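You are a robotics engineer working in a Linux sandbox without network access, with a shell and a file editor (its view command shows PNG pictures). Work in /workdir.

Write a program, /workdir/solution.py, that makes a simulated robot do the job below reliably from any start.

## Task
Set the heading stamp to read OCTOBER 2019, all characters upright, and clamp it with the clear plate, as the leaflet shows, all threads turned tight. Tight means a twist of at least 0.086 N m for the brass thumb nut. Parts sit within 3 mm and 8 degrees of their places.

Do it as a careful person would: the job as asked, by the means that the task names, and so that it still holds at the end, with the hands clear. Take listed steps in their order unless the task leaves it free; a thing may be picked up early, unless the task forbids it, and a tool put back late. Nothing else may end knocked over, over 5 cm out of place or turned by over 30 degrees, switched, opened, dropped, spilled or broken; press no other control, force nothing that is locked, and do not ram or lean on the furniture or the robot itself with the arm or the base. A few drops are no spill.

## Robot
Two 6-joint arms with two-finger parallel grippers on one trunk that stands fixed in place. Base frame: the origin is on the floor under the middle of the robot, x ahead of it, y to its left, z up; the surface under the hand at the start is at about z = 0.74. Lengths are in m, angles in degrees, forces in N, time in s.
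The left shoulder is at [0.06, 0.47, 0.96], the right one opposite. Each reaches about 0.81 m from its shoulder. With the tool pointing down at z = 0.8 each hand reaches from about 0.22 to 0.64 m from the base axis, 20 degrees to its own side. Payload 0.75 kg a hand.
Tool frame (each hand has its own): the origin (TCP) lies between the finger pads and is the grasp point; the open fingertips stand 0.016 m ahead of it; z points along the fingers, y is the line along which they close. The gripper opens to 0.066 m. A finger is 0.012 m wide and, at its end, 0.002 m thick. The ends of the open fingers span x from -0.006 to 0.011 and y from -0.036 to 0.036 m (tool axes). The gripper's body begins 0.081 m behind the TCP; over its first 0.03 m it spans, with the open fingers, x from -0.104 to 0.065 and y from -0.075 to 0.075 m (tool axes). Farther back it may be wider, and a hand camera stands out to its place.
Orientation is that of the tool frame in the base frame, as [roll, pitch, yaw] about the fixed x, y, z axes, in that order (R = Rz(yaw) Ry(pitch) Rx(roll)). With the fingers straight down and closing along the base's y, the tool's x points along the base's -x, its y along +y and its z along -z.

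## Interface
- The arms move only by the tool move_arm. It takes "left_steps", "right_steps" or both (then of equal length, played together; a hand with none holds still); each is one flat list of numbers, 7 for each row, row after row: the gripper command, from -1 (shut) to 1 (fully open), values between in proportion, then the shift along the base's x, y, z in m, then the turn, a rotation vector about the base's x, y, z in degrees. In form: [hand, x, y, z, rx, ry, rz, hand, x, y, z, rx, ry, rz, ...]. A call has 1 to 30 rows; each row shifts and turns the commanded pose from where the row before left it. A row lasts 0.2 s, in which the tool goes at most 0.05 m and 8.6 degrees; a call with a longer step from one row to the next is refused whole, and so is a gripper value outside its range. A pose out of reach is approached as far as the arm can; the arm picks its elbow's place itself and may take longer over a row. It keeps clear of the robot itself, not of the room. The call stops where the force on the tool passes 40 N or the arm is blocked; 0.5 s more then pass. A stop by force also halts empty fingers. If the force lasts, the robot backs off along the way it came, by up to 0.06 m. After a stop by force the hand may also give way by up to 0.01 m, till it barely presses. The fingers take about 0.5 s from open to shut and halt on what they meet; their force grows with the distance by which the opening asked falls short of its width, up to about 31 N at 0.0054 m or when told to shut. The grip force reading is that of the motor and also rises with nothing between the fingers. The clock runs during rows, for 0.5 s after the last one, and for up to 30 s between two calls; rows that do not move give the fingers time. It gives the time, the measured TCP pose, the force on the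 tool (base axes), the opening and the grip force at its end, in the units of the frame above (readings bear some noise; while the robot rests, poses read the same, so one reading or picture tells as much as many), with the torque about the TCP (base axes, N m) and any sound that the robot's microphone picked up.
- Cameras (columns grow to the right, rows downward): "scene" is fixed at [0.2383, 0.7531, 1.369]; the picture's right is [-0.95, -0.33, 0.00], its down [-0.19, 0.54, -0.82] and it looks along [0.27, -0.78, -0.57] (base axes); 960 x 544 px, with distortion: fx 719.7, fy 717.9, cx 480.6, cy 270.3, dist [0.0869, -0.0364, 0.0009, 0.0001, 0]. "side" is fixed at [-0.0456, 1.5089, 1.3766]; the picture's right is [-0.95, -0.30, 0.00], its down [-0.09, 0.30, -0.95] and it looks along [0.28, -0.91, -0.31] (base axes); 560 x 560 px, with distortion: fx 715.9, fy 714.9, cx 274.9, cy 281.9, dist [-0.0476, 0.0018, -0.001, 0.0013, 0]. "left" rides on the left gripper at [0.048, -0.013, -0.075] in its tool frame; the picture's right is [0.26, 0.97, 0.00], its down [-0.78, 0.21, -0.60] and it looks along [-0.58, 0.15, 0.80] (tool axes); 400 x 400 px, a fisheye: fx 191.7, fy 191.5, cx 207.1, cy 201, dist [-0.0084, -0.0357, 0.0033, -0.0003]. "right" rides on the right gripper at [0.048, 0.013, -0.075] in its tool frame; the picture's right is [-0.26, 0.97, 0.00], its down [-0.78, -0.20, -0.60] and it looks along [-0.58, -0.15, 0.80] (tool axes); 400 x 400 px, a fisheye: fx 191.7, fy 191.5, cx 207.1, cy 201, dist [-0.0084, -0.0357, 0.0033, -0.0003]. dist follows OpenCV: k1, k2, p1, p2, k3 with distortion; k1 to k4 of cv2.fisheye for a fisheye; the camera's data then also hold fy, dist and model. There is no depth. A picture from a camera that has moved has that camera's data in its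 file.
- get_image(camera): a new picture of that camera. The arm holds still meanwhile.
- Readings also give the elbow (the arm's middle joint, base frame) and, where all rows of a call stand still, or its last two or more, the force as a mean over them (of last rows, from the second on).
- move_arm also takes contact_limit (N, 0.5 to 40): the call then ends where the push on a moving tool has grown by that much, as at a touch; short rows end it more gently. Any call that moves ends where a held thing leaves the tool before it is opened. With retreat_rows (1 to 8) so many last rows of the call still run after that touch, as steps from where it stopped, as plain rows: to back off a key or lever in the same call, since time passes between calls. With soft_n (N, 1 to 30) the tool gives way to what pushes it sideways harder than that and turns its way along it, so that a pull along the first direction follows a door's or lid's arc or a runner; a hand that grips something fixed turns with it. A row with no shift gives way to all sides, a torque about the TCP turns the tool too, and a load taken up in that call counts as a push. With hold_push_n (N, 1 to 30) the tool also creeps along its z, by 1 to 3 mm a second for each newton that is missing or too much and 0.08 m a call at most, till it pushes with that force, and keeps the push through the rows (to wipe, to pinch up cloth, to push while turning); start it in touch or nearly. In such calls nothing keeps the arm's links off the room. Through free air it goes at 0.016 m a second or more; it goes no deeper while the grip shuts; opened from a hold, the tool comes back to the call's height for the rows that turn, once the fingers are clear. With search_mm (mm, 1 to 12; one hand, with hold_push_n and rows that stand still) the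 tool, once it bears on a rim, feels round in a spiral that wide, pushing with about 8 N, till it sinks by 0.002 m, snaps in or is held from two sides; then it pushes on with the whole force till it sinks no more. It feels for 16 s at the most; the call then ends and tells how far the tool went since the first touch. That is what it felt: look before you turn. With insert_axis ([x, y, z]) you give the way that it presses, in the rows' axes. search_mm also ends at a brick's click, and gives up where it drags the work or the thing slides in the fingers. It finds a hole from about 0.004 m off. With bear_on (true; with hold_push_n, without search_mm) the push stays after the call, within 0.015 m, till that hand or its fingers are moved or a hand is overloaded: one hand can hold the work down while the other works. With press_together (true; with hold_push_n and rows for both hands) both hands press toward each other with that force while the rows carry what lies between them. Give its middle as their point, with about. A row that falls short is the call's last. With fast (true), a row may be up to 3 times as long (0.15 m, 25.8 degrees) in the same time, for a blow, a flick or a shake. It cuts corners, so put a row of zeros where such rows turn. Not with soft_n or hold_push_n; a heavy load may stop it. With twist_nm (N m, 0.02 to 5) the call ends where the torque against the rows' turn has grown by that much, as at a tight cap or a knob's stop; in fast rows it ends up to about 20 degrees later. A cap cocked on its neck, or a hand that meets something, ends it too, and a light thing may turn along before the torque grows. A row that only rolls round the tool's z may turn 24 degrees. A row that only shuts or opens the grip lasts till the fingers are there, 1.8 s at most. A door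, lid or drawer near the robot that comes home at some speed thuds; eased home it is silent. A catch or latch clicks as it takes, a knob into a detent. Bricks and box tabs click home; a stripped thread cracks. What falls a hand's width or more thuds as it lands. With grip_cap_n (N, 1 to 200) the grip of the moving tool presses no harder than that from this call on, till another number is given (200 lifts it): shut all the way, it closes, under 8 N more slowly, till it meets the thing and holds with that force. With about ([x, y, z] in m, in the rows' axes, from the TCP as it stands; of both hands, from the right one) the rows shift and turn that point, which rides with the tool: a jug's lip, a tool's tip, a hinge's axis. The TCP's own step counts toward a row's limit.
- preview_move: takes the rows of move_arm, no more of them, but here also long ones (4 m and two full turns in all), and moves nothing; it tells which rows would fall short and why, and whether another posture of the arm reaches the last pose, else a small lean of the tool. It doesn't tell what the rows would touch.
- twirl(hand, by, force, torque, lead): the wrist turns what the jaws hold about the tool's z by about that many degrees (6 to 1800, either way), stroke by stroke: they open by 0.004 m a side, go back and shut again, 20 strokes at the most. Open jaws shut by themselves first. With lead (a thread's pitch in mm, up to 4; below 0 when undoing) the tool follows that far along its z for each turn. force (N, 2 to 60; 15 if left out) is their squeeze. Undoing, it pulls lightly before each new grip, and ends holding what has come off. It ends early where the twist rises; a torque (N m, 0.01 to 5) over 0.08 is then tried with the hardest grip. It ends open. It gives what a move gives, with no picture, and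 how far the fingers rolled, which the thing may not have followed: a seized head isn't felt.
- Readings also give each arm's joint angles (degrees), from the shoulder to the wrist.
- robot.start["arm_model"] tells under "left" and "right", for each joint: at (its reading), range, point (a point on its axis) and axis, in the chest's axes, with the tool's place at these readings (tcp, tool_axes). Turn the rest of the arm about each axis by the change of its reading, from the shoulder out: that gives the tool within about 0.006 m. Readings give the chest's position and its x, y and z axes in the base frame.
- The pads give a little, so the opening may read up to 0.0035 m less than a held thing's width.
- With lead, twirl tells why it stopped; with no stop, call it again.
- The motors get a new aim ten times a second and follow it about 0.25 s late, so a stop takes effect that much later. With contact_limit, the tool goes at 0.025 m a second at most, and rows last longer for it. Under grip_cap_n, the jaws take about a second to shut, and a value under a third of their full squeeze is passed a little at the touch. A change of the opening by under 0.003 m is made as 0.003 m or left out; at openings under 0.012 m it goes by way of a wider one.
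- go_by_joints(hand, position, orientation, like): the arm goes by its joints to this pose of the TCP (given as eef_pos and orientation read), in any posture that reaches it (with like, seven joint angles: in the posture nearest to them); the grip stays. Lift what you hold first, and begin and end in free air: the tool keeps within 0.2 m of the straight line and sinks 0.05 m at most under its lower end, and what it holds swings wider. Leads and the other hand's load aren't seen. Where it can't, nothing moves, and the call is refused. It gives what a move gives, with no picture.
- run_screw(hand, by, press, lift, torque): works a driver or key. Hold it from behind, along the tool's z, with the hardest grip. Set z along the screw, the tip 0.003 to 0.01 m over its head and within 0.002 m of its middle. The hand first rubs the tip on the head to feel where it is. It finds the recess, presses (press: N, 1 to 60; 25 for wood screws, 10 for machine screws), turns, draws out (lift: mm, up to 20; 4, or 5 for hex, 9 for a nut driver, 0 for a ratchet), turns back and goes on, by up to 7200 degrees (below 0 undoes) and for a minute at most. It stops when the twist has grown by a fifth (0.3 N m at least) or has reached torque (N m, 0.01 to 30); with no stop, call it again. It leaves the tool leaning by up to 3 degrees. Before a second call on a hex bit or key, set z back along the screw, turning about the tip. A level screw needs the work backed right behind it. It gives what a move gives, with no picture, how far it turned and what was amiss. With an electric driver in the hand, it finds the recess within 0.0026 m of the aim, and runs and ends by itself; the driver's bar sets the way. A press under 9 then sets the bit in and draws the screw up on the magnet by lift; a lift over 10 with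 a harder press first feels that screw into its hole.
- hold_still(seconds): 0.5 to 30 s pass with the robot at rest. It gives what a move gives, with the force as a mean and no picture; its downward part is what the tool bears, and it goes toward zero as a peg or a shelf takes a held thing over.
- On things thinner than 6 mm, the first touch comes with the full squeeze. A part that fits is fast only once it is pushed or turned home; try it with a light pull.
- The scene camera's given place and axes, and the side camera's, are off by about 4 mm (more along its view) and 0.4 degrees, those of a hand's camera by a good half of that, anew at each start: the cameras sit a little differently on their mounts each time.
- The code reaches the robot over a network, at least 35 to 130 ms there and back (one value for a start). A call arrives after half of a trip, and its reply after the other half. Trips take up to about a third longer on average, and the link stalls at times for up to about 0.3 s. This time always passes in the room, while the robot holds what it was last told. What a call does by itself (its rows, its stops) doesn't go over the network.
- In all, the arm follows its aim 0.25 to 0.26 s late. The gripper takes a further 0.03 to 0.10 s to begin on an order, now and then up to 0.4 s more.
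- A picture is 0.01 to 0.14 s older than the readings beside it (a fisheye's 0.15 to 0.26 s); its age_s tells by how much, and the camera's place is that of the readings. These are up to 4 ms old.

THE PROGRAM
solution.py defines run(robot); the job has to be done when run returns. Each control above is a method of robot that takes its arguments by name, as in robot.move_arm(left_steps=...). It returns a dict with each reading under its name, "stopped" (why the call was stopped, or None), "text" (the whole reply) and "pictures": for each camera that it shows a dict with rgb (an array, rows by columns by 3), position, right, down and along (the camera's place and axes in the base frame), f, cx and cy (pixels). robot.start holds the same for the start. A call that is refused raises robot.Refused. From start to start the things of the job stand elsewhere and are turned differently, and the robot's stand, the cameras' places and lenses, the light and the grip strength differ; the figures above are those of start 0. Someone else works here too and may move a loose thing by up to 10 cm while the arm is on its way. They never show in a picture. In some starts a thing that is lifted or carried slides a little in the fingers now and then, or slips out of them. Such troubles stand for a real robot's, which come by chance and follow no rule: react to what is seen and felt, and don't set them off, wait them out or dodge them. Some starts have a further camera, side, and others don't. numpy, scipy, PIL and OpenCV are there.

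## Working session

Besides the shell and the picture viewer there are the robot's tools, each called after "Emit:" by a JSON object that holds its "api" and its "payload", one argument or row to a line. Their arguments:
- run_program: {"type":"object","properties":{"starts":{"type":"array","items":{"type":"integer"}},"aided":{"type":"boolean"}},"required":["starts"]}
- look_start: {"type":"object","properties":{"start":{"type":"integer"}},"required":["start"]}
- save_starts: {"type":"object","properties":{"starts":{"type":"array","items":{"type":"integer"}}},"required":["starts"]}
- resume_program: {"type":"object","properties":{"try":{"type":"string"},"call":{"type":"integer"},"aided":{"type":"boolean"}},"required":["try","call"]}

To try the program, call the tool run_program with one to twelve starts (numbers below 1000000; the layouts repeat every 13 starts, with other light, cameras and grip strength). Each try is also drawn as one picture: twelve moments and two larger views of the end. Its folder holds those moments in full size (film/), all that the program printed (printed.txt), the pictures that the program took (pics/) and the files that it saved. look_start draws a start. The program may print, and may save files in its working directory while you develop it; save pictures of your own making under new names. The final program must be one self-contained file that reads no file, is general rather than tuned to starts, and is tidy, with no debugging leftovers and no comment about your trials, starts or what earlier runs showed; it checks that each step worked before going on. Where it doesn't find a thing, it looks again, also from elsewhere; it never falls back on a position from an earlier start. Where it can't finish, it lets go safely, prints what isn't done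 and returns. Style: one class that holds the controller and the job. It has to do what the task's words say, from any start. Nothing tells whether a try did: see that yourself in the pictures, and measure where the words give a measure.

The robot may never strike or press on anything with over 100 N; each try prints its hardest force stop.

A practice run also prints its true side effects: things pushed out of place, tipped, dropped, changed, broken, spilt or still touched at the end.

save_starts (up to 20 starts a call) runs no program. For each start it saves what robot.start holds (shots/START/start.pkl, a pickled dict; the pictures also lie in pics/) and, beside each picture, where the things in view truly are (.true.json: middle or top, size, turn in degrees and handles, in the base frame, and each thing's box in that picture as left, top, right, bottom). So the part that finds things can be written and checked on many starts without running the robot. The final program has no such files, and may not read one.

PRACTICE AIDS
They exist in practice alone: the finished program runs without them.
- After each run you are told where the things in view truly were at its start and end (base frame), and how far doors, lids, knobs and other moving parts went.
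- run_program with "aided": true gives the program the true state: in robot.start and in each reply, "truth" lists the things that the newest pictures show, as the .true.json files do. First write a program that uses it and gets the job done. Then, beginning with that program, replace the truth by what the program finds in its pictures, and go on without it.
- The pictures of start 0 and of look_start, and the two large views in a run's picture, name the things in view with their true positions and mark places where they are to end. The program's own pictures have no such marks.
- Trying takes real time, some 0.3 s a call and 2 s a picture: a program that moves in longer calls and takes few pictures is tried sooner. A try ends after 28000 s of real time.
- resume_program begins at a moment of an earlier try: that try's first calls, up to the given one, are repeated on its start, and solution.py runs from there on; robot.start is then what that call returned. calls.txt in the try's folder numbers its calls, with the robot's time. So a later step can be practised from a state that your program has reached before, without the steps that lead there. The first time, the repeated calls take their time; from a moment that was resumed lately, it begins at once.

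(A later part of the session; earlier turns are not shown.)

Emit:
{"api": "run_program", "payload": {
  "starts": [0,2]
}}

```text
start 0: the program ran to its end; ended at 145 s after 74 calls; force stops 0; side effects: none; picture: runs/011_start0/film.png
truly, at the start (base frame, m): stamp frame middle [0.324, -0.175, 0.765], turned -116.0 degrees; letter o peg middle [0.549, 0.023, 0.756], turned -18.0 degrees; letter c peg middle [0.443, 0.036, 0.756], turned 69.0 degrees; letter t peg middle [0.538, 0.298, 0.756], turned -125.0 degrees; letter o peg middle [0.417, 0.164, 0.756], turned -120.0 degrees; letter b peg middle [0.38, 0.113, 0.756], turned -128.0 degrees; letter e peg middle [0.665, 0.231, 0.756], turned 143.0 degrees; letter r peg middle [0.681, 0.324, 0.756], turned -52.0 degrees; figure two peg middle [0.519, -0.029, 0.756], turned -91.0 degrees; figure zero peg middle [0.453, -0.058, 0.756], turned 158.0 degrees; figure one peg middle [0.372, -0.342, 0.756], turned 42.0 degrees; figure nine peg middle [0.61, -0.235, 0.756], turned 119.0 degrees; clear clamp plate middle [0.607, -0.063, 0.753], turned 92.0 degrees; brass thumb nut middle [0.5, -0.173, 0.747], turned -3.0 degrees; brass thumb nut middle [0.691, -0.216, 0.747], turned 139.0 degrees; letter m peg middle [0.528, 0.103, 0.764], turned -90.0 degrees
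truly, at the end (base frame, m): stamp frame middle [0.297, -0.033, 0.765], turned -157.0 degrees; letter o peg middle [0.549, 0.023, 0.756], turned -18.0 degrees; letter c peg middle [0.443, 0.036, 0.756], turned 69.0 degrees; letter t peg middle [0.538, 0.298, 0.756], turned -125.0 degrees; letter o peg middle [0.417, 0.164, 0.756], turned -120.0 degrees; letter b peg middle [0.38, 0.113, 0.756], turned -128.0 degrees; letter e peg middle [0.665, 0.231, 0.756], turned 143.0 degrees; letter r peg middle [0.681, 0.324, 0.756], turned -52.0 degrees; figure two peg middle [0.519, -0.029, 0.756], turned -91.0 degrees; figure zero peg middle [0.453, -0.058, 0.756], turned 158.0 degrees; figure one peg middle [0.372, -0.342, 0.756], turned 42.0 degrees; figure nine peg middle [0.61, -0.235, 0.756], turned 119.0 degrees; clear clamp plate middle [0.607, -0.063, 0.753], turned 92.0 degrees; brass thumb nut middle [0.5, -0.173, 0.747], turned -3.0 degrees; brass thumb nut middle [0.691, -0.216, 0.747], turned 139.0 degrees; letter m peg middle [0.528, 0.103, 0.764], turned -90.0 degrees
[58] rack 0.560 0.151 90 | rack 0.523 -0.287 90 | leaflet 0.759 -0.087 -3 | N 0.609 0.102 -90 | V 0.567 0.166 -0 | 8 0.548 -0.243 -90 | 2 0.515 -0.030 -92 | 0 0.449 -0.059 158 | O 0.546 0.023 -18 | M 0.525 0.102 -90 | 3 0.548 -0.327 -180 | C 0.440 0.036 69 | 9 0.607 -0.235 119 | T 0.535 0.298 -126 | O 0.414 0.163 -120 | E 0.663 0.230 144 | 1 0.370 -0.343 42 | B 0.377 0.112 -129 | R 0.679 0.324 -51 | frame 0.321 -0.176 -116 | plate 0.603 -0.063 92 | nut 0.497 -0.174 0 | nut 0.687 -0.215 0
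[58] frame to [ 0.295 -0.03 ] -158 0.005437994036600724
[60]    frame 239 0.77 [-0.5  0.2] -0.05
[62]    home 0 [2.  0.4 4.1] [-0.2  -0.61  0.01  0.05  0.08 -0.19]
[63]    home 1 [ 0.1 -0.   0.1] [-0.1  -0.04  0.07  0.22 -0.11  0.09]
[64]    descended [2.2 2.  3.3]
[65]    took frame None width 0.0424 lean 0
[67]    set down [-1.5 -3.5  0.5]
[71] peg 0 O 135.1
[74] Traceback (most recent call last):
  File "solution.py", line 1514, in run
    globals().get('experiment', StampSetter.run)(s)
    ~~~~~~~~~~~~~~~~~~~~~~~~~~~~~~~~~~~~~~~~~~~~^^^
  File "solution.py", line 1458, in run
    self.set_peg(k)
    ~~~~~~~~~~~~^^^
  File "solution.py", line 1510, in g
    snap(); return f(*a)
                   ~^^^^
  File "solution.py", line 1439, in set_peg
    arm = self.fetch(pegs[0], [self.pocket_pose(k)])
  File "solution.py", line 1352, in fetch
    arm, grip, place = self.stopover(thing, goals)
                       ~~~~~~~~~~~~~^^^^^^^^^^^^^^
  File "solution.py", line 1266, in stopover
    for put, useful in [(upright, mountable)] + [(lying, can_stand_up)] * is_lying(thing):
                                                ~~~~~~~~~~~~~~~~~~~~~~~~^~~~~~~~~~~~~~~~~
TypeError: can't multiply sequence by non-int of type 'numpy.bool'

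start 2: the program ran to its end; ended at 128 s after 66 calls; force stops 1, the hardest at 40 N; side effects: type frame is still touched; picture: runs/011_start2/film.png
truly, at the start (base frame, m): stamp frame middle [0.48, -0.02, 0.765], turned -90.0 degrees; letter o peg middle [0.63, 0.215, 0.756], turned -91.0 degrees; letter c peg middle [0.376, 0.037, 0.756], turned 179.0 degrees; letter t peg middle [0.369, -0.031, 0.756], turned -174.0 degrees; letter o peg middle [0.348, -0.085, 0.756], turned -102.0 degrees; letter b peg middle [0.643, 0.181, 0.756], turned 167.0 degrees; letter e peg middle [0.353, 0.09, 0.756], turned 36.0 degrees; letter r peg middle [0.559, 0.092, 0.756], turned -68.0 degrees; figure two peg middle [0.302, -0.047, 0.756], turned -175.0 degrees; figure zero peg middle [0.61, -0.241, 0.756], turned -33.0 degrees; figure one peg middle [0.561, -0.372, 0.756], turned -176.0 degrees; figure nine peg middle [0.553, -0.259, 0.756], turned 141.0 degrees; clear clamp plate middle [0.609, -0.046, 0.753], turned -69.0 degrees; brass thumb nut middle [0.365, -0.267, 0.747], turned -121.0 degrees; brass thumb nut middle [0.565, -0.181, 0.747], turned 94.0 degrees; letter m peg middle [0.478, 0.153, 0.764], turned -90.0 degrees
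truly, at the end (base frame, m): stamp frame middle [0.471, -0.031, 0.767], turned -91.0 degrees; letter o peg middle [0.63, 0.215, 0.756], turned -91.0 degrees; letter c peg middle [0.376, 0.037, 0.756], turned 179.0 degrees; letter t peg middle [0.369, -0.031, 0.756], turned -174.0 degrees; letter o peg middle [0.348, -0.085, 0.756], turned -102.0 degrees; letter b peg middle [0.643, 0.181, 0.756], turned 167.0 degrees; letter e peg middle [0.353, 0.09, 0.756], turned 36.0 degrees; letter r peg middle [0.559, 0.092, 0.756], turned -68.0 degrees; figure two peg middle [0.302, -0.047, 0.756], turned -175.0 degrees; figure zero peg middle [0.61, -0.241, 0.756], turned -33.0 degrees; figure one peg middle [0.561, -0.372, 0.756], turned -176.0 degrees; figure nine peg middle [0.553, -0.259, 0.756], turned 141.0 degrees; clear clamp plate middle [0.609, -0.046, 0.753], turned -69.0 degrees; brass thumb nut middle [0.365, -0.267, 0.747], turned -121.0 degrees; brass thumb nut middle [0.565, -0.181, 0.747], turned 94.0 degrees; figure eight peg middle [0.501, -0.193, 0.764], turned -90.0 degrees
[58] rack 0.517 0.212 90 | rack 0.483 -0.233 90 | leaflet 0.707 -0.017 -3 | R 0.561 0.095 -67 | N 0.564 0.156 -90 | 8 0.505 -0.189 -89 | V 0.521 0.219 0 | O 0.632 0.218 -91 | 9 0.557 -0.255 142 | 0 0.614 -0.236 -32 | 3 0.505 -0.273 180 | 1 0.566 -0.368 -176 | B 0.644 0.185 167 | M 0.480 0.156 -90 | C 0.379 0.040 -180 | 2 0.305 -0.043 -175 | T 0.372 -0.027 -174 | E 0.355 0.093 37 | O 0.351 -0.081 -101 | frame 0.483 -0.016 -90 | plate 0.612 -0.041 112 | nut 0.569 -0.177 0 | nut 0.369 -0.264 0
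[58] frame to [0.235 0.015] 90 0.028346644154774767
[60]    frame 174 0.62 [-0.8  0. ] -0.01
[62]    home 0 [5.8 0.1 6.5] [-0.19  0.04 -1.36 -0.61  0.65 -0.23]
[63]    home 1 [-0.9 -0.  -0.4] [ 0.02 -0.24  0.56  0.14 -0.36  0.12]
[64]    descended [2.2 0.6 1.3]
[65]    took frame None width 0.0423 lean 10
[66] Traceback (most recent call last):
  File "solution.py", line 1514, in run
    globals().get('experiment', StampSetter.run)(s)
    ~~~~~~~~~~~~~~~~~~~~~~~~~~~~~~~~~~~~~~~~~~~~^^^
  File "solution.py", line 1451, in run
    self.bring_frame()
    ~~~~~~~~~~~~~~~~^^
  File "solution.py", line 1510, in g
    snap(); return f(*a)
                   ~^^^^
  File "solution.py", line 1391, in bring_frame
    self.set_down(arm, place)
    ~~~~~~~~~~~~~^^^^^^^^^^^^
  File "solution.py", line 1336, in set_down
    self.travel(arm, shifted(tool, 0.012 * UP))
    ~~~~~~~~~~~^^^^^^^^^^^^^^^^^^^^^^^^^^^^^^^^
  File "solution.py", line 948, in travel
    self.cross(arm, goal, rest)
    ~~~~~~~~~~^^^^^^^^^^^^^^^^^
  File "solution.py", line 964, in cross
    self.follow(arm, path + path[-1:] * (len(down) > 1) + down, rest=rest)
    ~~~~~~~~~~~^^^^^^^^^^^^^^^^^^^^^^^^^^^^^^^^^^^^^^^^^^^^^^^^^^^^^^^^^^^
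  File "solution.py", line 909, in follow
    raise Setback(f"the {arm.name} arm has stopped: {self.reply['stopped']}")
<run_path>.Setback: the right arm has stopped: stopped in row 5 (right hand): the force on the tool passed its limit at 40 N (the readings are from after the stop); the commanded pose is now the measured one
```

```bash
cd /workdir; ls; wc -l src/*.py; cat build.sh resume.sh; cat src/z_dev.py
```

```text
ba1.py
ba2.py
ba3.py
ba4.py
ba5.py
ba_data.pkl
body.py
build.sh
cal.pkl
cam.py
cams.pkl
e1.py
e2.py
e3.py
e4.py
e5.py
e6.py
ev1.py
fit1.py
fit2.py
fit3.py
fr1.py
fr2.pkl
fr2.py
g1.py
g2.py
glyph_mean.pkl
kin.py
labels.pkl
load.py
loose.pkl
means.pkl
mounts.pkl
obs1.pkl
obs1.py
pics
plot.py
resume.sh
runs
shots
solution.py
src
start0
t.py
t1.py
t10.py
t11.py
t2.py
t3.py
t4.py
t5.py
t6.py
t7.py
t8.py
t9.py
view
  182 src/a_base.py
  228 src/b_sight.py
  270 src/c_find.py
   72 src/d_calibrate.py
   43 src/dev_collect.py
   62 src/e_hand.py
  175 src/m_motion.py
  228 src/n_world.py
  224 src/o_skills.py
   31 src/p_job.py
   46 src/z_dev.py
 1561 total
#!/bin/bash
cd /workdir; cat src/[a-e]_*.py src/[m-p]_*.py $@ > solution.py; python3 -m pyflakes solution.py 2>/dev/null; python3 -c "import ast;ast.parse(open('solution.py').read())"; wc -l solution.py
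#!/bin/bash
# resume.sh run_dir call [extra files]
cd /workdir; python3 - "$1" "$2" <<'P'
import pickle,sys
S=pickle.load(open('runs/'+sys.argv[1]+'/snaps.pkl','rb')); print(sorted(S))
open('/tmp/snap.py','w').write('\nSNAP = %r\n'%S[int(sys.argv[2])])
P
./build.sh src/z_dev.py /tmp/snap.py ${@:3}


import pickle, traceback, builtins, base64, zlib, io
builtins.Thing = Thing; Thing.__module__ = 'builtins'
SNAP = None
class _P(pickle.Pickler):
    def persistent_id(self, o): return 1 if isinstance(o, np.ndarray) and o.size > 100000 else None
class _U(pickle.Unpickler):
    def persistent_load(self, i): return None
class _Counted:
    def __init__(s, r): s.r = r; s.n = 0; s.start = r.start; s.Refused = r.Refused
    def __getattr__(s, name):
        def g(*a, **k):
            s.n += 1; return getattr(s.r, name)(*a, **k)
        return g
def run(robot):
    robot = _Counted(robot); log = []; snaps = {}
    if SNAP:
        s = StampSetter.__new__(StampSetter); robot.n, state = _U(io.BytesIO(zlib.decompress(base64.b64decode(SNAP)))).load()
        vars(s).update(state); s.robot = robot; s.survey = lambda: None
    else:
        s = StampSetter(robot)
    shoot = s.shoot
    globals()['print'] = lambda *a: builtins.print('[%d]' % robot.n, *a)
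    def logged(arm):
        shot = shoot(arm)
        log.append(dict(call=robot.n, hand=arm.name, q=arm.q, view=SimpleNamespace(**{**vars(shot.view), 'rgb': np.uint8(shot.view.rgb)}), width=arm.width, grip=arm.grip,
                        held=arm.held and arm.held.kind, glyph=arm.held and arm.held.glyph, tool=s.tool(arm), mount=arm.fingers and mount_of(arm),
                        things=[(t.kind, t.glyph, t.pose.copy(), t.boxes) for t in s.things]))
        return shot
    s.shoot = logged
    def snap():
        f = io.BytesIO(); _P(f).dump((robot.n, {k: v for k, v in vars(s).items() if k != 'robot' and not callable(v)} | {'reply': {k: v for k, v in s.reply.items() if k != 'pictures'}}))
        snaps[robot.n] = base64.b64encode(zlib.compress(f.getvalue())).decode()
    for name in ('bring_frame', 'set_peg', 'set_plate', 'set_nut'):
        def wrapf(f):
            def g(*a):
                snap(); return f(*a)
            return g
        if hasattr(s, name): setattr(s, name, wrapf(getattr(s, name)))
    try:
        globals().get('experiment', StampSetter.run)(s)
    except Exception:
        print(traceback.format_exc())
    snap()
    pickle.dump(log, open('log.pkl', 'wb')); pickle.dump(snaps, open('snaps.pkl', 'wb'))
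```

```bash
cd /workdir; cat src/a_base.py src/e_hand.py src/m_motion.py
```

```text
"""Sets the heading stamp to OCTOBER 2019 and clamps it with the clear plate."""
import functools
import itertools
from types import SimpleNamespace

import cv2
import numpy as np
from scipy import ndimage, optimize
from scipy.spatial.transform import Rotation

deg = np.radians
UP = np.array([0.0, 0.0, 1.0])
HANDS = ("left", "right")

# The arms (m, rad).
UPPER_ARM = np.array([0.05955, 0.0, 0.3])
FOREARM, WRIST_TO_TCP = 0.3, 0.1997
FLANGE = np.array([[0.0, 0, 1], [0, 1, 0], [-1, 0, 0]])
JOINT_LOW = deg([-100, -100, -85, -100, 12, -170])
JOINT_HIGH = deg([100, 68, 85, 100, 120, 170])
WRIST_REACH = 0.598
SLIDING_LEAD = deg([0.03, 0.68, 0.42, 0.12, 0.15, 0.10])  # how far a joint trails its aim
STICKING_LEAD = deg([0.45, 1.25, 0.95, 0.60, 0.70, 0.55])
FULL_OPENING = 0.066
TIP_X, TIP_Z = 0.0037, 0.016  # the middle of a finger's end in the tool's axes
TABLE = 0.74


# ---------------------------------------------------------------- geometry

def spin(vector):
    return Rotation.from_rotvec(vector).as_matrix()


def spin_of(matrix):
    return Rotation.from_matrix(matrix).as_rotvec()


def about(axis, angle):
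    """Rotation about the x (0), y (1) or z (2) axis."""
    i, j = (axis + 1) % 3, (axis + 2) % 3
    matrix = np.eye(3)
    matrix[i, i] = matrix[j, j] = np.cos(angle)
    matrix[j, i] = np.sin(angle)
    matrix[i, j] = -matrix[j, i]
    return matrix


def pose(position, rotation=None):
    matrix = np.eye(4)
    matrix[:3, 3] = position
    if rotation is not None:
        matrix[:3, :3] = rotation
    return matrix


def nudge(six):
    """The pose of a shift and a rotation vector."""
    return pose(six[:3], spin(six[3:]))


def standing(xy, yaw=0.0, z=TABLE):
    return pose([xy[0], xy[1], z], about(2, yaw))


def inverse(matrix):
    return pose(-matrix[:3, :3].T @ matrix[:3, 3], matrix[:3, :3].T)


def apply(matrix, points):
    return np.asarray(points, float) @ matrix[:3, :3].T + matrix[:3, 3]


def shifted(matrix, shift):
    return pose(matrix[:3, 3] + shift, matrix[:3, :3])


def yaw_of(matrix):
    return np.arctan2(matrix[1, 0] - matrix[0, 1], matrix[0, 0] + matrix[1, 1])


def wrap(angle, period=2 * np.pi):
    return (angle + period / 2) % period - period / 2


def bearing(vector):
    return np.arctan2(vector[1], vector[0])


def norm(vector):
    return np.linalg.norm(vector, axis=-1)


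def unit(vector):
    return vector / (norm(vector)[..., None] + 1e-12)


def pointing(heading, lean=0.0):
    """Fingers down, leaning toward the heading; the hand camera is on the side away from it."""
    return about(2, heading) @ about(1, -lean) @ np.diag([-1.0, 1, -1])


def forward(shoulder, q):
    """The tool's pose at these joint angles."""
    upper = about(2, q[0]) @ about(1, q[1])
    fore = upper @ about(1, q[2])
    hand = fore @ about(0, q[3]) @ about(1, q[4]) @ about(0, q[5])
    tcp = shoulder + upper @ UPPER_ARM + fore[:, 0] * FOREARM + hand[:, 0] * WRIST_TO_TCP
    return pose(tcp, hand @ FLANGE)


def backward(shoulder, tool):
    """The joint angles for a tool pose (elbow up), and the wrist's distance from the shoulder."""
    wrist = tool[:3, 3] - tool[:3, 2] * WRIST_TO_TCP - shoulder
    out, distance, upper = np.hypot(*wrist[:2]), norm(wrist), norm(UPPER_ARM)
    cosine = (upper ** 2 + distance ** 2 - FOREARM ** 2) / (2 * upper * distance)
    rise = np.arctan2(wrist[2], out) + np.arccos(np.clip(cosine, -1, 1))
    fall = np.arctan2(upper * np.sin(rise) - wrist[2], out - upper * np.cos(rise))
    q0, q1 = bearing(wrist), np.arctan2(UPPER_ARM[2], UPPER_ARM[0]) - rise
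    m = (about(2, q0) @ about(1, fall)).T @ tool[:3, :3] @ FLANGE.T
    q = [q0, q1, fall - q1, np.arctan2(m[1, 0], -m[2, 0]), np.arccos(np.clip(m[0, 0], -1, 1)),
         np.arctan2(m[0, 1], m[0, 2])]
    return np.array(q), distance


# ---------------------------------------------------------------- cameras

def make_view(picture):
    axes = np.array([picture["right"], picture["down"], picture["along"]], float).T
    return SimpleNamespace(
        rgb=np.asarray(picture["rgb"], np.float32)[..., :3],
        pose=pose(picture["position"], Rotation.from_matrix(axes).as_matrix()),
        focal=np.array([picture["f"], picture.get("fy", picture["f"])]),
        centre=np.array([picture["cx"], picture["cy"]]),
        dist=np.r_[picture.get("dist", []), np.zeros(5)][:5],
        fisheye=picture.get("model") == "fisheye",
        clear=np.ones(np.shape(picture["rgb"])[:2], np.uint8))


def project(view, points):
    """The pixels at which points, given in the camera's axes, show."""
    x, y, z = np.moveaxis(np.asarray(points), -1, 0)
    k = view.dist
    if view.fisheye:
        radius = np.hypot(x, y) + 1e-12
        angle = np.minimum(np.arctan2(radius, z), 1.5)
        a2 = angle * angle
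        scale = angle * (1 + a2 * (k[0] + a2 * (k[1] + a2 * (k[2] + a2 * k[3])))) / radius
        x, y = x * scale, y * scale
    else:
        x, y = x / np.maximum(z, 1e-3), y / np.maximum(z, 1e-3)
        r2 = np.minimum(x * x + y * y, 1.6)
        scale = 1 + r2 * (k[0] + r2 * (k[1] + r2 * k[4]))
        x, y = (x * scale + 2 * k[2] * x * y + k[3] * (r2 + 2 * x * x),
                y * scale + 2 * k[3] * x * y + k[2] * (r2 + 2 * y * y))
    return np.stack([x, y], -1) * view.focal + view.centre


def rays(view, pixels):
    """Unit directions through pixels, in the camera's axes."""
    flat = ((np.asarray(pixels, float) - view.centre) / view.focal).reshape(-1, 1, 2)
    if view.fisheye:
        flat = cv2.fisheye.undistortPoints(flat, np.eye(3), view.dist[:4])
    else:
        flat = cv2.undistortPoints(flat, np.eye(3), view.dist)
    directions = unit(np.c_[flat.reshape(-1, 2), np.ones(len(flat))])
    return directions.reshape(np.shape(pixels)[:-1] + (3,))


def on_level(camera, directions, z):
    """Where rays from a camera meet the level z."""
    directions = directions @ camera[:3, :3].T
    return camera[:3, 3] + directions * ((z - camera[2, 3]) / np.minimum(directions[..., 2], -1e-3))[..., None]


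def sample(image, pixels, mode=cv2.INTER_LINEAR):
    """Image values at a list or a grid of pixels."""
    grid = np.asarray(pixels, np.float32)
    if grid.ndim == 2:
        return cv2.remap(image, grid[None], None, mode)[0]
    return cv2.remap(image, grid, None, mode)



# ---------------------------------------------------------------- the hand and its grips

CAMERA_AT = np.array([0.048, 0.0, -0.075])
PAD = np.array([0.003, 0.0, 0.011])  # the point between the pads where things are held


def box_points(box, step):
    """Points on the faces of a box."""
    axes = [np.linspace(low, high, int((high - low) / step) + 2) for low, high in np.transpose(box)]
    points = np.stack(np.meshgrid(*axes), -1).reshape(-1, 3)
    return points[np.any((points == box[0]) | (points == box[1]), 1)]


HAND_BODY = np.vstack([box_points(np.array(box), 0.016) for box in (
    ((-0.035, -0.078, -0.115), (0.035, 0.078, -0.055)), ((0.03, -0.04, -0.11), (0.068, 0.04, -0.072)),
    ((-0.128, -0.035, -0.14), (-0.03, 0.035, -0.088)), ((-0.045, -0.045, -0.24), (0.045, 0.045, -0.14)))])


def hand_points(opening):
    back, across, out, side = np.meshgrid(np.r_[0:0.03:0.004, 0.035:0.07:0.008], np.linspace(0, 1, 4), (0, 1), (-1, 1))
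    x = TIP_X - 0.0051 - 0.33 * back + across * (0.0102 + 0.54 * back)
    fingers = np.stack([x, side * (opening / 2 + out * (0.002 + 0.41 * back)), TIP_Z - back], -1)
    return np.vstack([fingers.reshape(-1, 3), HAND_BODY])


def grip_at(point, heading, lean, pad=PAD):
    """The tool's pose in a thing's axes when the pads hold it at this point."""
    axes = pointing(heading, lean)
    return pose(point - axes @ pad, axes)


def final_grips(kind):
    """The grips from straight above in which a thing is mounted."""
    if kind == "nut":
        return [grip_at(-0.006 * UP, heading, 0, PAD * [0.2, 1, 1]) for heading in deg(np.arange(0, 360, 30))]
    if kind == "plate":
        return [grip_at(-0.011 * UP, heading, 0) for heading in (np.pi / 2, -np.pi / 2)]
    return [grip_at(-0.006 * UP, heading, 0) for heading in (0, np.pi)]


def carrying_grips(thing):
    """Grips, upright or leaning, in which a thing can be brought to another place on the table."""
    leans = deg(np.arange(-30, 56, 5))
    if thing.kind == "frame":
        return [grip_at([0, -0.0117, FRAME_HEIGHT - 0.002], heading, lean) for heading in (0, np.pi) for lean in leans[2:11]]
    if is_lying(thing):
        return [grip_at([-0.0015, 0, -0.013], heading, deg(lean))
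                for heading, lean in ((0, 55), (0, 50), (0, 45), (0, 90), (0, 105), (0, 120), (0, 75),
                                      (np.pi, -35), (np.pi, -40), (np.pi, -90), (np.pi, -75), (np.pi, -60), (np.pi, -45))]
    headings = deg(np.arange(0, 360, 90 if thing.kind == "peg" else 30))
    depth = {"peg": 0.011, "nut": 0.006, "plate": 0.009}[thing.kind]
    return [grip_at(-depth * UP, heading, lean) for heading in headings for lean in leans]


def lean_of(tool):
    return np.arccos(np.clip(-tool[2, 2], -1, 1))


def drawn_back(tool, distance):
    return tool @ pose([0, 0, -distance])


# ---------------------------------------------------------------- the robot at work

WORDS = "OCTOBER2019"
NEAR_EDGE = 0.195  # nothing is set down nearer to the robot
SAFE_LEVEL = TABLE + STUD_HEIGHT + 0.012
GRIP_WIDTHS = {"peg": 0.016, "nut": 0.018, "plate": 0.016, "frame": 0.0425}
RUN_UP = deg([0.8, 2.5, -1.5, -2, -2, 2])  # joint travel before an exact stop


class Setback(Exception):
    """A step has not worked."""


class StampSetter:
    """Drives the two arms and does the job."""

    def __init__(self, robot):
        self.robot, self.reply = robot, None
        self.stand = make_thing("stand", np.eye(4), [((-0.3, -0.7, 0), (0.165, 0.7, 0.84))])
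        self.things, self.frame, self.old_tracks, self.lost_at = [], None, [], None
        self.arms = [SimpleNamespace(
            name=hand, shoulder=robot.start["arm_model"][hand]["point"][1] + np.round(robot.start["chest position"], 3),
            model=np.zeros(len(MODEL_SPREAD)), fingers=None, lead=np.zeros(6), opening=FULL_OPENING,
            held=None, grip=None, parked=False) for hand in HANDS]
        self.take_readings(robot.start)

    # ------------------------------------------------------------ moving

    def take_readings(self, reply):
        for arm in self.arms:
            axes = Rotation.from_euler("xyz", reply[arm.name + "_orientation"], degrees=True).as_matrix()
            arm.q = backward(arm.shoulder, pose(reply[arm.name + "_eef_pos"], axes))[0]
            arm.width = reply[arm.name + "_gripper_width"]
        self.reply = reply
        return reply

    @staticmethod
    def tool(arm):
        return tool_at(arm, arm.q)

    @staticmethod
    def joints_for(arm, tool):
        return backward(arm.shoulder + arm.model[6:9], tool)[0] - arm.model[:6]

    @staticmethod
    def reaches(arm, tool, spare=0.0):
        q, distance = backward(arm.shoulder + arm.model[6:9], tool)
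        return distance < WRIST_REACH - spare and np.all(q > JOINT_LOW) and np.all(q < JOINT_HIGH)

    def clearance(self, tools, points, but=()):
        """How near points that ride on the tool come to the things around; below zero if they meet the table."""
        points = np.vstack([apply(tool, points) for tool in tools])
        if points[:, 2].min() < TABLE:
            return points[:, 2].min() - TABLE
        low = points[points[:, 2] < SAFE_LEVEL + 0.02]
        gaps = [0.03]
        for thing in self.things + [self.stand]:
            near = points if thing.kind in ("leaflet", "stand") else low[norm(low[:, :2] - thing.pose[:2, 3]) < 0.15]
            if len(near) and thing not in but:
                gaps.append(distance_to(thing, near).min())
        return min(gaps)

    @staticmethod
    def load_points(arm):
        """The hand and what it holds, in the tool's axes."""
        if arm.held is None:
            return hand_points(arm.opening)
        held = np.vstack([box_points(box, 0.02) for box in arm.held.boxes])
        return np.vstack([hand_points(arm.width), apply(inverse(arm.grip), held)])

    def follow(self, arm, path, stride=0.045, rest=0, **options):
        """Runs through joint readings; each joint is aimed ahead by what its friction swallows."""
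        aim, anchor, lead = arm.q + arm.lead, arm.q.copy(), arm.lead.copy()
        run, rows = np.zeros(6), []
        grip = float(np.clip(2 * arm.opening / FULL_OPENING - 1, -1, 1))
        for q in path:
            step = q - anchor
            moves, sign = np.abs(step) > deg(0.07), np.sign(step)
            lead = np.where(moves, sign * np.clip(sign * lead, SLIDING_LEAD, STICKING_LEAD), lead)
            run = np.where(moves, np.where(run * step > 0, run, 0) + step, run)
            anchor = np.where(moves, q, anchor)
            before, after = forward(arm.shoulder, aim), forward(arm.shoulder, q + lead)
            shift, turn = after[:3, 3] - before[:3, 3], spin_of(after[:3, :3] @ before[:3, :3].T)
            count = int(max(norm(shift) / stride, norm(turn) / deg(8.4))) + 1
            rows += [[grip, *(shift / count), *np.degrees(turn / count)]] * count
            aim = q + lead
        rows += [[grip] + [0.0] * 6] * rest
        arm.parked = False
        for first in range(0, len(rows), 30):
            steps = [float(value) for row in rows[first:first + 30] for value in row]
            if self.take_readings(self.robot.move_arm(**{arm.name + "_steps": steps}, **options))["stopped"]:
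                arm.lead = np.zeros(6)
                raise Setback(f"the {arm.name} arm has stopped: {self.reply['stopped']}")
        arm.lead = np.where(np.abs(run) > deg(2.5), np.sign(run) * SLIDING_LEAD,
                            np.clip(aim - arm.q, -STICKING_LEAD, STICKING_LEAD))
        arm.aim = aim

    def line(self, arm, q_from, goal, stride):
        """Joint readings along a straight line; the wrist turns the way its joints allow."""
        q_to, start = self.joints_for(arm, goal), tool_at(arm, q_from)
        turn = max(np.abs(q_to - q_from)[3:].max(), norm(spin_of(goal[:3, :3] @ start[:3, :3].T)))
        count = int(max(norm(goal[:3, 3] - start[:3, 3]) / stride, turn / deg(7.5))) + 1
        path = []
        for share in np.arange(1, count + 1) / count:
            q = q_from + share * (q_to - q_from)
            tool = pose(start[:3, 3] + share * (goal[:3, 3] - start[:3, 3]), tool_at(arm, q)[:3, :3])
            straight = self.joints_for(arm, tool)
            path.append(straight if self.reaches(arm, tool, -0.003) and abs(straight[5] - q[5]) < 1 else q)
        return path

    def path_through(self, arm, goals, stride=0.04, start=None):
        path = [arm.q if start is None else start]
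        for goal in goals:
            path += self.line(arm, path[-1], goal, stride)
        return path[1:]

    def move(self, arm, *goals, stride=0.04, **options):
        self.follow(arm, self.path_through(arm, goals, stride), **options)

    def above(self, arm, tool, level, points):
        """A pose within reach over the tool's in which no point of the hand lies under the level."""
        tool = shifted(tool, UP * max(0, level - apply(tool, points)[:, 2].min()))
        while not self.reaches(arm, tool, -0.003) and norm(tool[:2, 3] - arm.shoulder[:2]) > 0.5:
            tool = shifted(tool, 0.002 * unit((arm.shoulder - tool[:3, 3]) * [1, 1, 0]))
        return tool

    def travel(self, arm, goal, rest=0):
        """Up, across on a way that is clear, and down; the other arm makes room first."""
        for other in self.arms:
            if other is not arm and not other.parked:
                self.park(other)
        self.cross(arm, goal, rest)

    def cross(self, arm, goal, rest=0):
        points, routes = self.load_points(arm), []
        for inward, rise in itertools.product((0, 0.07, 0.15), (0, 0.04, 0.1)):
            ends = [self.above(arm, tool, SAFE_LEVEL + rise, points) for tool in (self.tool(arm), goal)]
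            pulled = [shifted(end, inward * unit((arm.shoulder - end[:3, 3]) * [1, 1, 0])) for end in ends if inward]
            lift = self.path_through(arm, ends[:1], 0.02)
            across = self.path_through(arm, pulled + ends[1:], start=lift[-1])
            tools = [tool_at(arm, q) for q in across]
            lowest = min(apply(tool, points)[:, 2].min() for tool in tools) - SAFE_LEVEL + 0.018
            routes.append((min(self.clearance(tools[:-1] or tools, points), lowest), lift + across))
            if routes[-1][0] > 0.01:
                break
        path = max(routes, key=lambda route: route[0])[1]
        down = self.path_through(arm, [goal], 0.02, path[-1])
        self.follow(arm, path + path[-1:] * (len(down) > 1) + down, rest=rest)

    def park(self, arm):
        self.cross(arm, pose([0.33, 0.95 * arm.shoulder[1], 0.98], pointing(0)))
        arm.parked = True

    def home_in(self, arm, goal, point, tolerance, tries=6, rest=0):
        """Comes down on a pose again and again till a point of the tool is within the tolerance of its place.

        Joints at rest break loose in jumps, so each try takes a run-up with all of them.
        """
        q, doubt = self.joints_for(arm, goal), 0.0
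        for attempt in range(tries):
            self.follow(arm, [q - RUN_UP * share for share in (1, 1, 0.6, 0.3, 0.1, 0)], rest=max(rest, 1))
            miss = apply(self.tool(arm), point) - apply(goal, point)
            print("   home", attempt, np.round(miss * 1e3, 1), np.round(np.degrees(arm.q - q), 2))
            arm.lead = np.sign(RUN_UP) * SLIDING_LEAD - doubt * (arm.q - q)
            doubt = 0.5
            if norm(miss[:2]) < tolerance and abs(miss[2]) < 2.5 * tolerance:
                return True
        return False

    def set_opening(self, arm, opening, **options):
        arm.opening = opening
        grip = float(np.clip(2 * opening / FULL_OPENING - 1, -1, 1))
        self.take_readings(self.robot.move_arm(**{arm.name + "_steps": [grip] + [0.0] * 6}, **options))
```

```bash
cd /workdir; cat src/n_world.py src/p_job.py
```

```text
    # ------------------------------------------------------------ looking

    def look_pose(self, arm, target, distance, turns=(0, 0.9, -0.9, 2.5, -2.5)):
        """A tool pose from which the hand camera looks down on the target, clear of the fingers."""
        options, points = [], self.load_points(arm)
        for lean, turn in itertools.product(deg(np.arange(0, 56, 5)), turns):
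            axes = pointing(bearing(target - arm.shoulder), lean) @ about(2, turn)
            sight = axes @ unit(np.array([-0.18, 0, 1]))
            tool = pose(target - sight * distance - axes @ CAMERA_AT, axes)
            if self.reaches(arm, tool):
                options.append((np.arccos(-sight[2]) + 0.1 * abs(turn), tool))
        for _, tool in sorted(options, key=lambda option: option[0]):
            if self.clearance([tool], points) > 0.012:
                return tool
        return None

    def nearest_arm(self, point):
        return min(self.arms, key=lambda arm: norm(arm.shoulder[:2] - point[:2]))

    def shoot(self, arm):
        view = make_view(self.robot.get_image(camera=arm.name)["pictures"][arm.name])
        if arm.fingers:
            hide_hand(view, mount_of(arm), arm.width)
        return SimpleNamespace(arm=arm, q=arm.q, view=view)

    @staticmethod
    def camera(shot):
        return tool_at(shot.arm, shot.q) @ mount_of(shot.arm)

    def sweep(self, offset=0.0):
        """Pictures of the whole table."""
        shots = []
        for arm, ys in zip(self.arms, ((0.33, 0.18, 0.03), (-0.47, -0.32, -0.17, -0.02))):
            for row, y in enumerate(ys):
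                for x in (0.3, 0.42, 0.54, 0.65)[::1 - 2 * (row % 2)]:
                    turn = 0.45 * (len(shots) % 3 - 1)
                    tool = self.look_pose(arm, np.array([x - offset / 2, y + offset, TABLE + 0.03]), 0.19, [turn])
                    if tool is not None:
                        self.travel(arm, tool, rest=3)
                        shots.append(self.shoot(arm))
        return shots

    def fit_fingers(self, shots):
        """Finds where each camera sits on its hand from the open fingers, which stay put in all its pictures."""
        for arm in self.arms:
            own = [shot for shot in shots if shot.arm is arm]
            view = SimpleNamespace(**vars(own[0].view))
            view.rgb = np.float32(np.percentile([shot.view.rgb for shot in own], 70, axis=0))
            told = inverse(view.pose) @ forward(arm.shoulder, own[0].q)
            arm.fingers = fit_outline(view, told, finger_marks(), dark_edge, [0.004] * 6, (9, 5, 3, 2))
            for shot in own:
                hide_hand(shot.view, mount_of(arm), FULL_OPENING)

    def survey(self):
        """Finds all things and, from the labels, how the arms differ from their readings."""
        shots = self.sweep()
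        self.fit_fingers(shots)
        labels = [(shot, readings) for shot in shots for readings in find_labels(shot.view, self.camera(shot))]
        labels.sort(key=lambda label: norm(label[1][0].pose[:3, 3]))
        for shot, readings in labels:
            self.note_label(shot, readings, 0.04)
        self.recalibrate(0.003)
        self.things = find_furniture([(shot.view, self.camera(shot)) for shot in shots])
        for shot, readings in labels:
            self.note_label(shot, readings)
        self.recalibrate()
        self.find_frame(shots)
        for shot in shots:
            self.note_loose(shot)

    def recalibrate(self, level_spread=0.0003):
        pegs = [peg for peg in self.things if peg.sightings and self.pocket_of(peg) is None]
        tracks = self.old_tracks + [(peg.pose[2, 3], peg.sightings) for peg in pegs]
        if tracks:
            places = calibrate(self.arms, [[(shot, readings[0].pose) for shot, readings in track] for _, track in tracks],
                               np.array([level for level, _ in tracks]), level_spread)
            for peg, place in zip(pegs, places[len(self.old_tracks):]):
                peg.pose[:2, 3] = place[:2, 3]

    def forget(self, thing):
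        """Takes a thing out of the picture of the table; what was seen of it still serves the calibration."""
        if len(thing.sightings) > 1 and self.pocket_of(thing) is None:
            self.old_tracks.append((thing.pose[2, 3], thing.sightings))
        thing.sightings = []
        self.things = [other for other in self.things if other is not thing]

    def note_label(self, shot, readings, same_glyph_within=0.012):
        camera, label = self.camera(shot), readings[0]
        seen = camera @ label.pose
        racked = any(distance_to(rack, [*seen[:2, 3], TABLE + 0.01]) < 0 for rack in self.things if rack.kind == "rack")
        level = TABLE + PEG_HEIGHT + RACK_FLOOR * racked
        place = standing(on_level(camera, label.pose[:3, 3], level), yaw_of(seen), level)
        near = [(gap, peg) for peg in self.things if peg.glyph and (gap := norm(peg.pose[:2, 3] - place[:2, 3]))
                < (same_glyph_within if peg.glyph == label.glyph else 0.012)]
        gap, peg = min(near, key=lambda item: item[0]) if near else (0, None)
        distance = norm(label.pose[:3, 3])
        if peg is None:
            peg = make_thing("peg", place, votes={})
        elif distance < 0.16 and same_glyph_within < 0.02 and (
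                gap > 0.004 or abs(wrap(yaw_of(place) - yaw_of(peg.pose), np.pi / 2)) > deg(8)):
            self.forget(peg)
            peg = make_thing("peg", place, votes={})
        if peg not in self.things:
            self.things.append(peg)
        peg.sightings = peg.sightings + [(shot, readings)]
        self.vote(peg, camera, readings, place if distance < max(0.16, peg.distance) else peg.pose)
        peg.distance, peg.shot = min(distance, peg.distance), shot

    @staticmethod
    def vote(peg, camera, readings, place):
        """Adds a picture's say on a peg's glyph and on which way is up; votes count quarter turns from its pose."""
        def quarters(yaw):
            return round((yaw - yaw_of(peg.pose)) / (np.pi / 2)) % 4

        weight = (0.15 / norm(readings[0].pose[:3, 3])) ** 5
        for key, score in {(reading.glyph, quarters(yaw_of(camera @ reading.pose))): reading.score
                           for reading in readings[::-1]}.items():
            peg.votes[key] = peg.votes.get(key, 0) + weight * max(0, score - readings[0].score + 0.1)
        peg.glyph, turn = max(peg.votes, key=peg.votes.get)
        peg.votes = {(glyph, (quarter - turn) % 4): vote for (glyph, quarter), vote in peg.votes.items()}
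        peg.pose = place @ pose([0, 0, 0], about(2, (turn - quarters(yaw_of(place))) * np.pi / 2))

    def note_loose(self, shot):
        camera = self.camera(shot)
        known = [thing for thing in self.things if thing.glyph or thing.kind in ("rack", "leaflet", "frame")]
        for found in find_loose(shot.view, camera, known):
            found.distance, found.shot = norm(found.pose[:3, 3] - camera[:3, 3]) + 0.1 * (not found.sure), shot
            same = [thing for thing in self.things if thing.kind == found.kind and not thing.glyph
                    and norm(middle_of(thing) - middle_of(found)) < 0.014]
            if not same:
                self.things.append(found)
            elif found.distance < max(0.18, same[0].distance):
                vars(same[0]).update(vars(found))
            else:
                same[0].shot = shot

    def look(self, arm):
        shot = self.shoot(arm)
        for readings in find_labels(shot.view, self.camera(shot)):
            self.note_label(shot, readings)
        self.note_loose(shot)
        return shot

    def look_at(self, arm, point, distance=0.14, turns=(0, 0.9, -0.9, 2.5, -2.5)):
        for farther in (0, 0.03, 0.06):
            tool = self.look_pose(arm, point, distance + farther, turns)
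            if tool is not None:
                arm.opening = FULL_OPENING if arm.held is None else 0.0
                self.travel(arm, tool, rest=3)
                return self.look(arm)
        return None

    def confirm(self, thing):
        """Takes a close look at a thing, if need be from several sides; forgets it if it is not there."""
        point = middle_of(thing) if is_lying(thing) else thing.pose[:3, 3]
        for turns in ((0, 0.9, -0.9, 2.5, -2.5), (1.6, 2.6), (-1.6, -2.6)):
            shot = self.look_at(self.nearest_arm(point), point, turns=turns)
            if thing not in self.things:
                return False
            if shot and thing.shot is shot and thing.sure:
                return True
        self.forget(thing)
        self.lost_at = point
        return False

    # ------------------------------------------------------------ the frame

    def pocket_pose(self, k):
        return self.frame.pose @ pose([*POCKETS[k], PEG_HEIGHT])

    def pocket_of(self, thing):
        if self.frame is None or not thing.glyph:
            return None
        gaps = norm(apply(inverse(self.frame.pose), thing.pose[:3, 3])[:2] - POCKETS)
        return int(np.argmin(gaps)) if gaps.min() < 0.007 else None

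    def is_set(self, peg):
        k = self.pocket_of(peg)
        return k is not None and peg.glyph == WORDS[k] and abs(wrap(yaw_of(peg.pose) - yaw_of(self.frame.pose))) < deg(10)

    def riders(self):
        """The things that move along with the frame."""
        return [thing for thing in self.things if thing is not self.frame and thing.kind in ("peg", "plate", "nut")
                and np.all(np.abs(apply(inverse(self.frame.pose), thing.pose[:3, 3])[:2]) < [0.098, 0.033])]

    def frame_fits(self, shot, guesses):
        """Fits of the frame to a picture, the best first."""
        camera, arm = self.camera(shot), shot.arm
        held = [make_thing(arm.held.kind, self.tool(arm) @ inverse(arm.grip))] if arm.held else []
        pegs = [thing for thing in self.things if thing.glyph]
        view = without(shot.view, camera, pegs + [thing for thing in held if thing.kind != "plate"])
        fits = [fit_frame(view, camera, guess @ pose([shift, 0, 0])) for guess in guesses for shift in (0, -PITCH, PITCH)]
        return sorted((fit for fit in fits if fit.hits > 50 and fit.score > 0.5), key=lambda fit: -fit.hits * fit.score)

    def put_frame(self, place):
        if self.frame is None:
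            self.frame = make_thing("frame", place)
            self.things.append(self.frame)
        for thing in self.riders():
            thing.pose = place @ inverse(self.frame.pose) @ thing.pose
        self.frame.pose = place

    def find_frame(self, shots):
        fits = [fit for shot in shots for fit in self.frame_fits(shot, frame_guesses(shot.view, self.camera(shot)))[:1]]
        if fits:
            self.put_frame(max(fits, key=lambda fit: fit.hits * fit.score).pose)
        return bool(fits)

    def check_frame(self, shot):
        """Corrects the frame's pose from a picture; tells whether it shows there."""
        fits = self.frame_fits(shot, [self.frame.pose])
        if fits:
            print("   frame", fits[0].hits, round(fits[0].score, 2), np.round((inverse(self.frame.pose) @ fits[0].pose)[:2, 3] * 1e3, 1),
                  round(np.degrees(wrap(yaw_of(fits[0].pose) - yaw_of(self.frame.pose))), 2))
            self.put_frame(fits[0].pose)
        return bool(fits)

    def relocate_frame(self, arm):
        """Looks for the frame from above, near where it was and then all over the table."""
        for distance, turns in ((0.2, (0, 0.9, -0.9)), (0.26, (1.6, -1.6)), (0.3, (0, 0.9, -0.9))):
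            tool = self.look_pose(arm, self.frame.pose[:3, 3], distance, turns)
            if tool is not None:
                self.travel(arm, tool, rest=3)
                shot = self.shoot(arm)
                if self.find_frame([shot]) or self.check_frame(shot):
                    return
        raise Setback("the frame is not where it was")

    # ------------------------------------------------------------ the job

    def pocket_done(self, k):
        return any(self.pocket_of(peg) == k and self.is_set(peg) for peg in self.things)

    def run(self):
        self.survey()
        self.report()
        self.bring_frame()
        for k in range(len(WORDS)):
            for attempt in range(6):
                if self.pocket_done(k):
                    break
                print("peg", k, WORDS[k], self.reply["time_s"])
                try:
                    self.set_peg(k)
                except Setback as setback:
                    print("SETBACK", setback)
                    if any(arm.held for arm in self.arms):
                        return
            self.recalibrate()
        for arm in self.arms:
            self.park(arm)

    def report(self):
        print(" | ".join(f"{thing.glyph or thing.kind} {thing.pose[0, 3]:.3f} {thing.pose[1, 3]:.3f} {np.degrees(yaw_of(thing.pose)):.0f}" for thing in self.things))


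def run(robot):
    StampSetter(robot).run()
```

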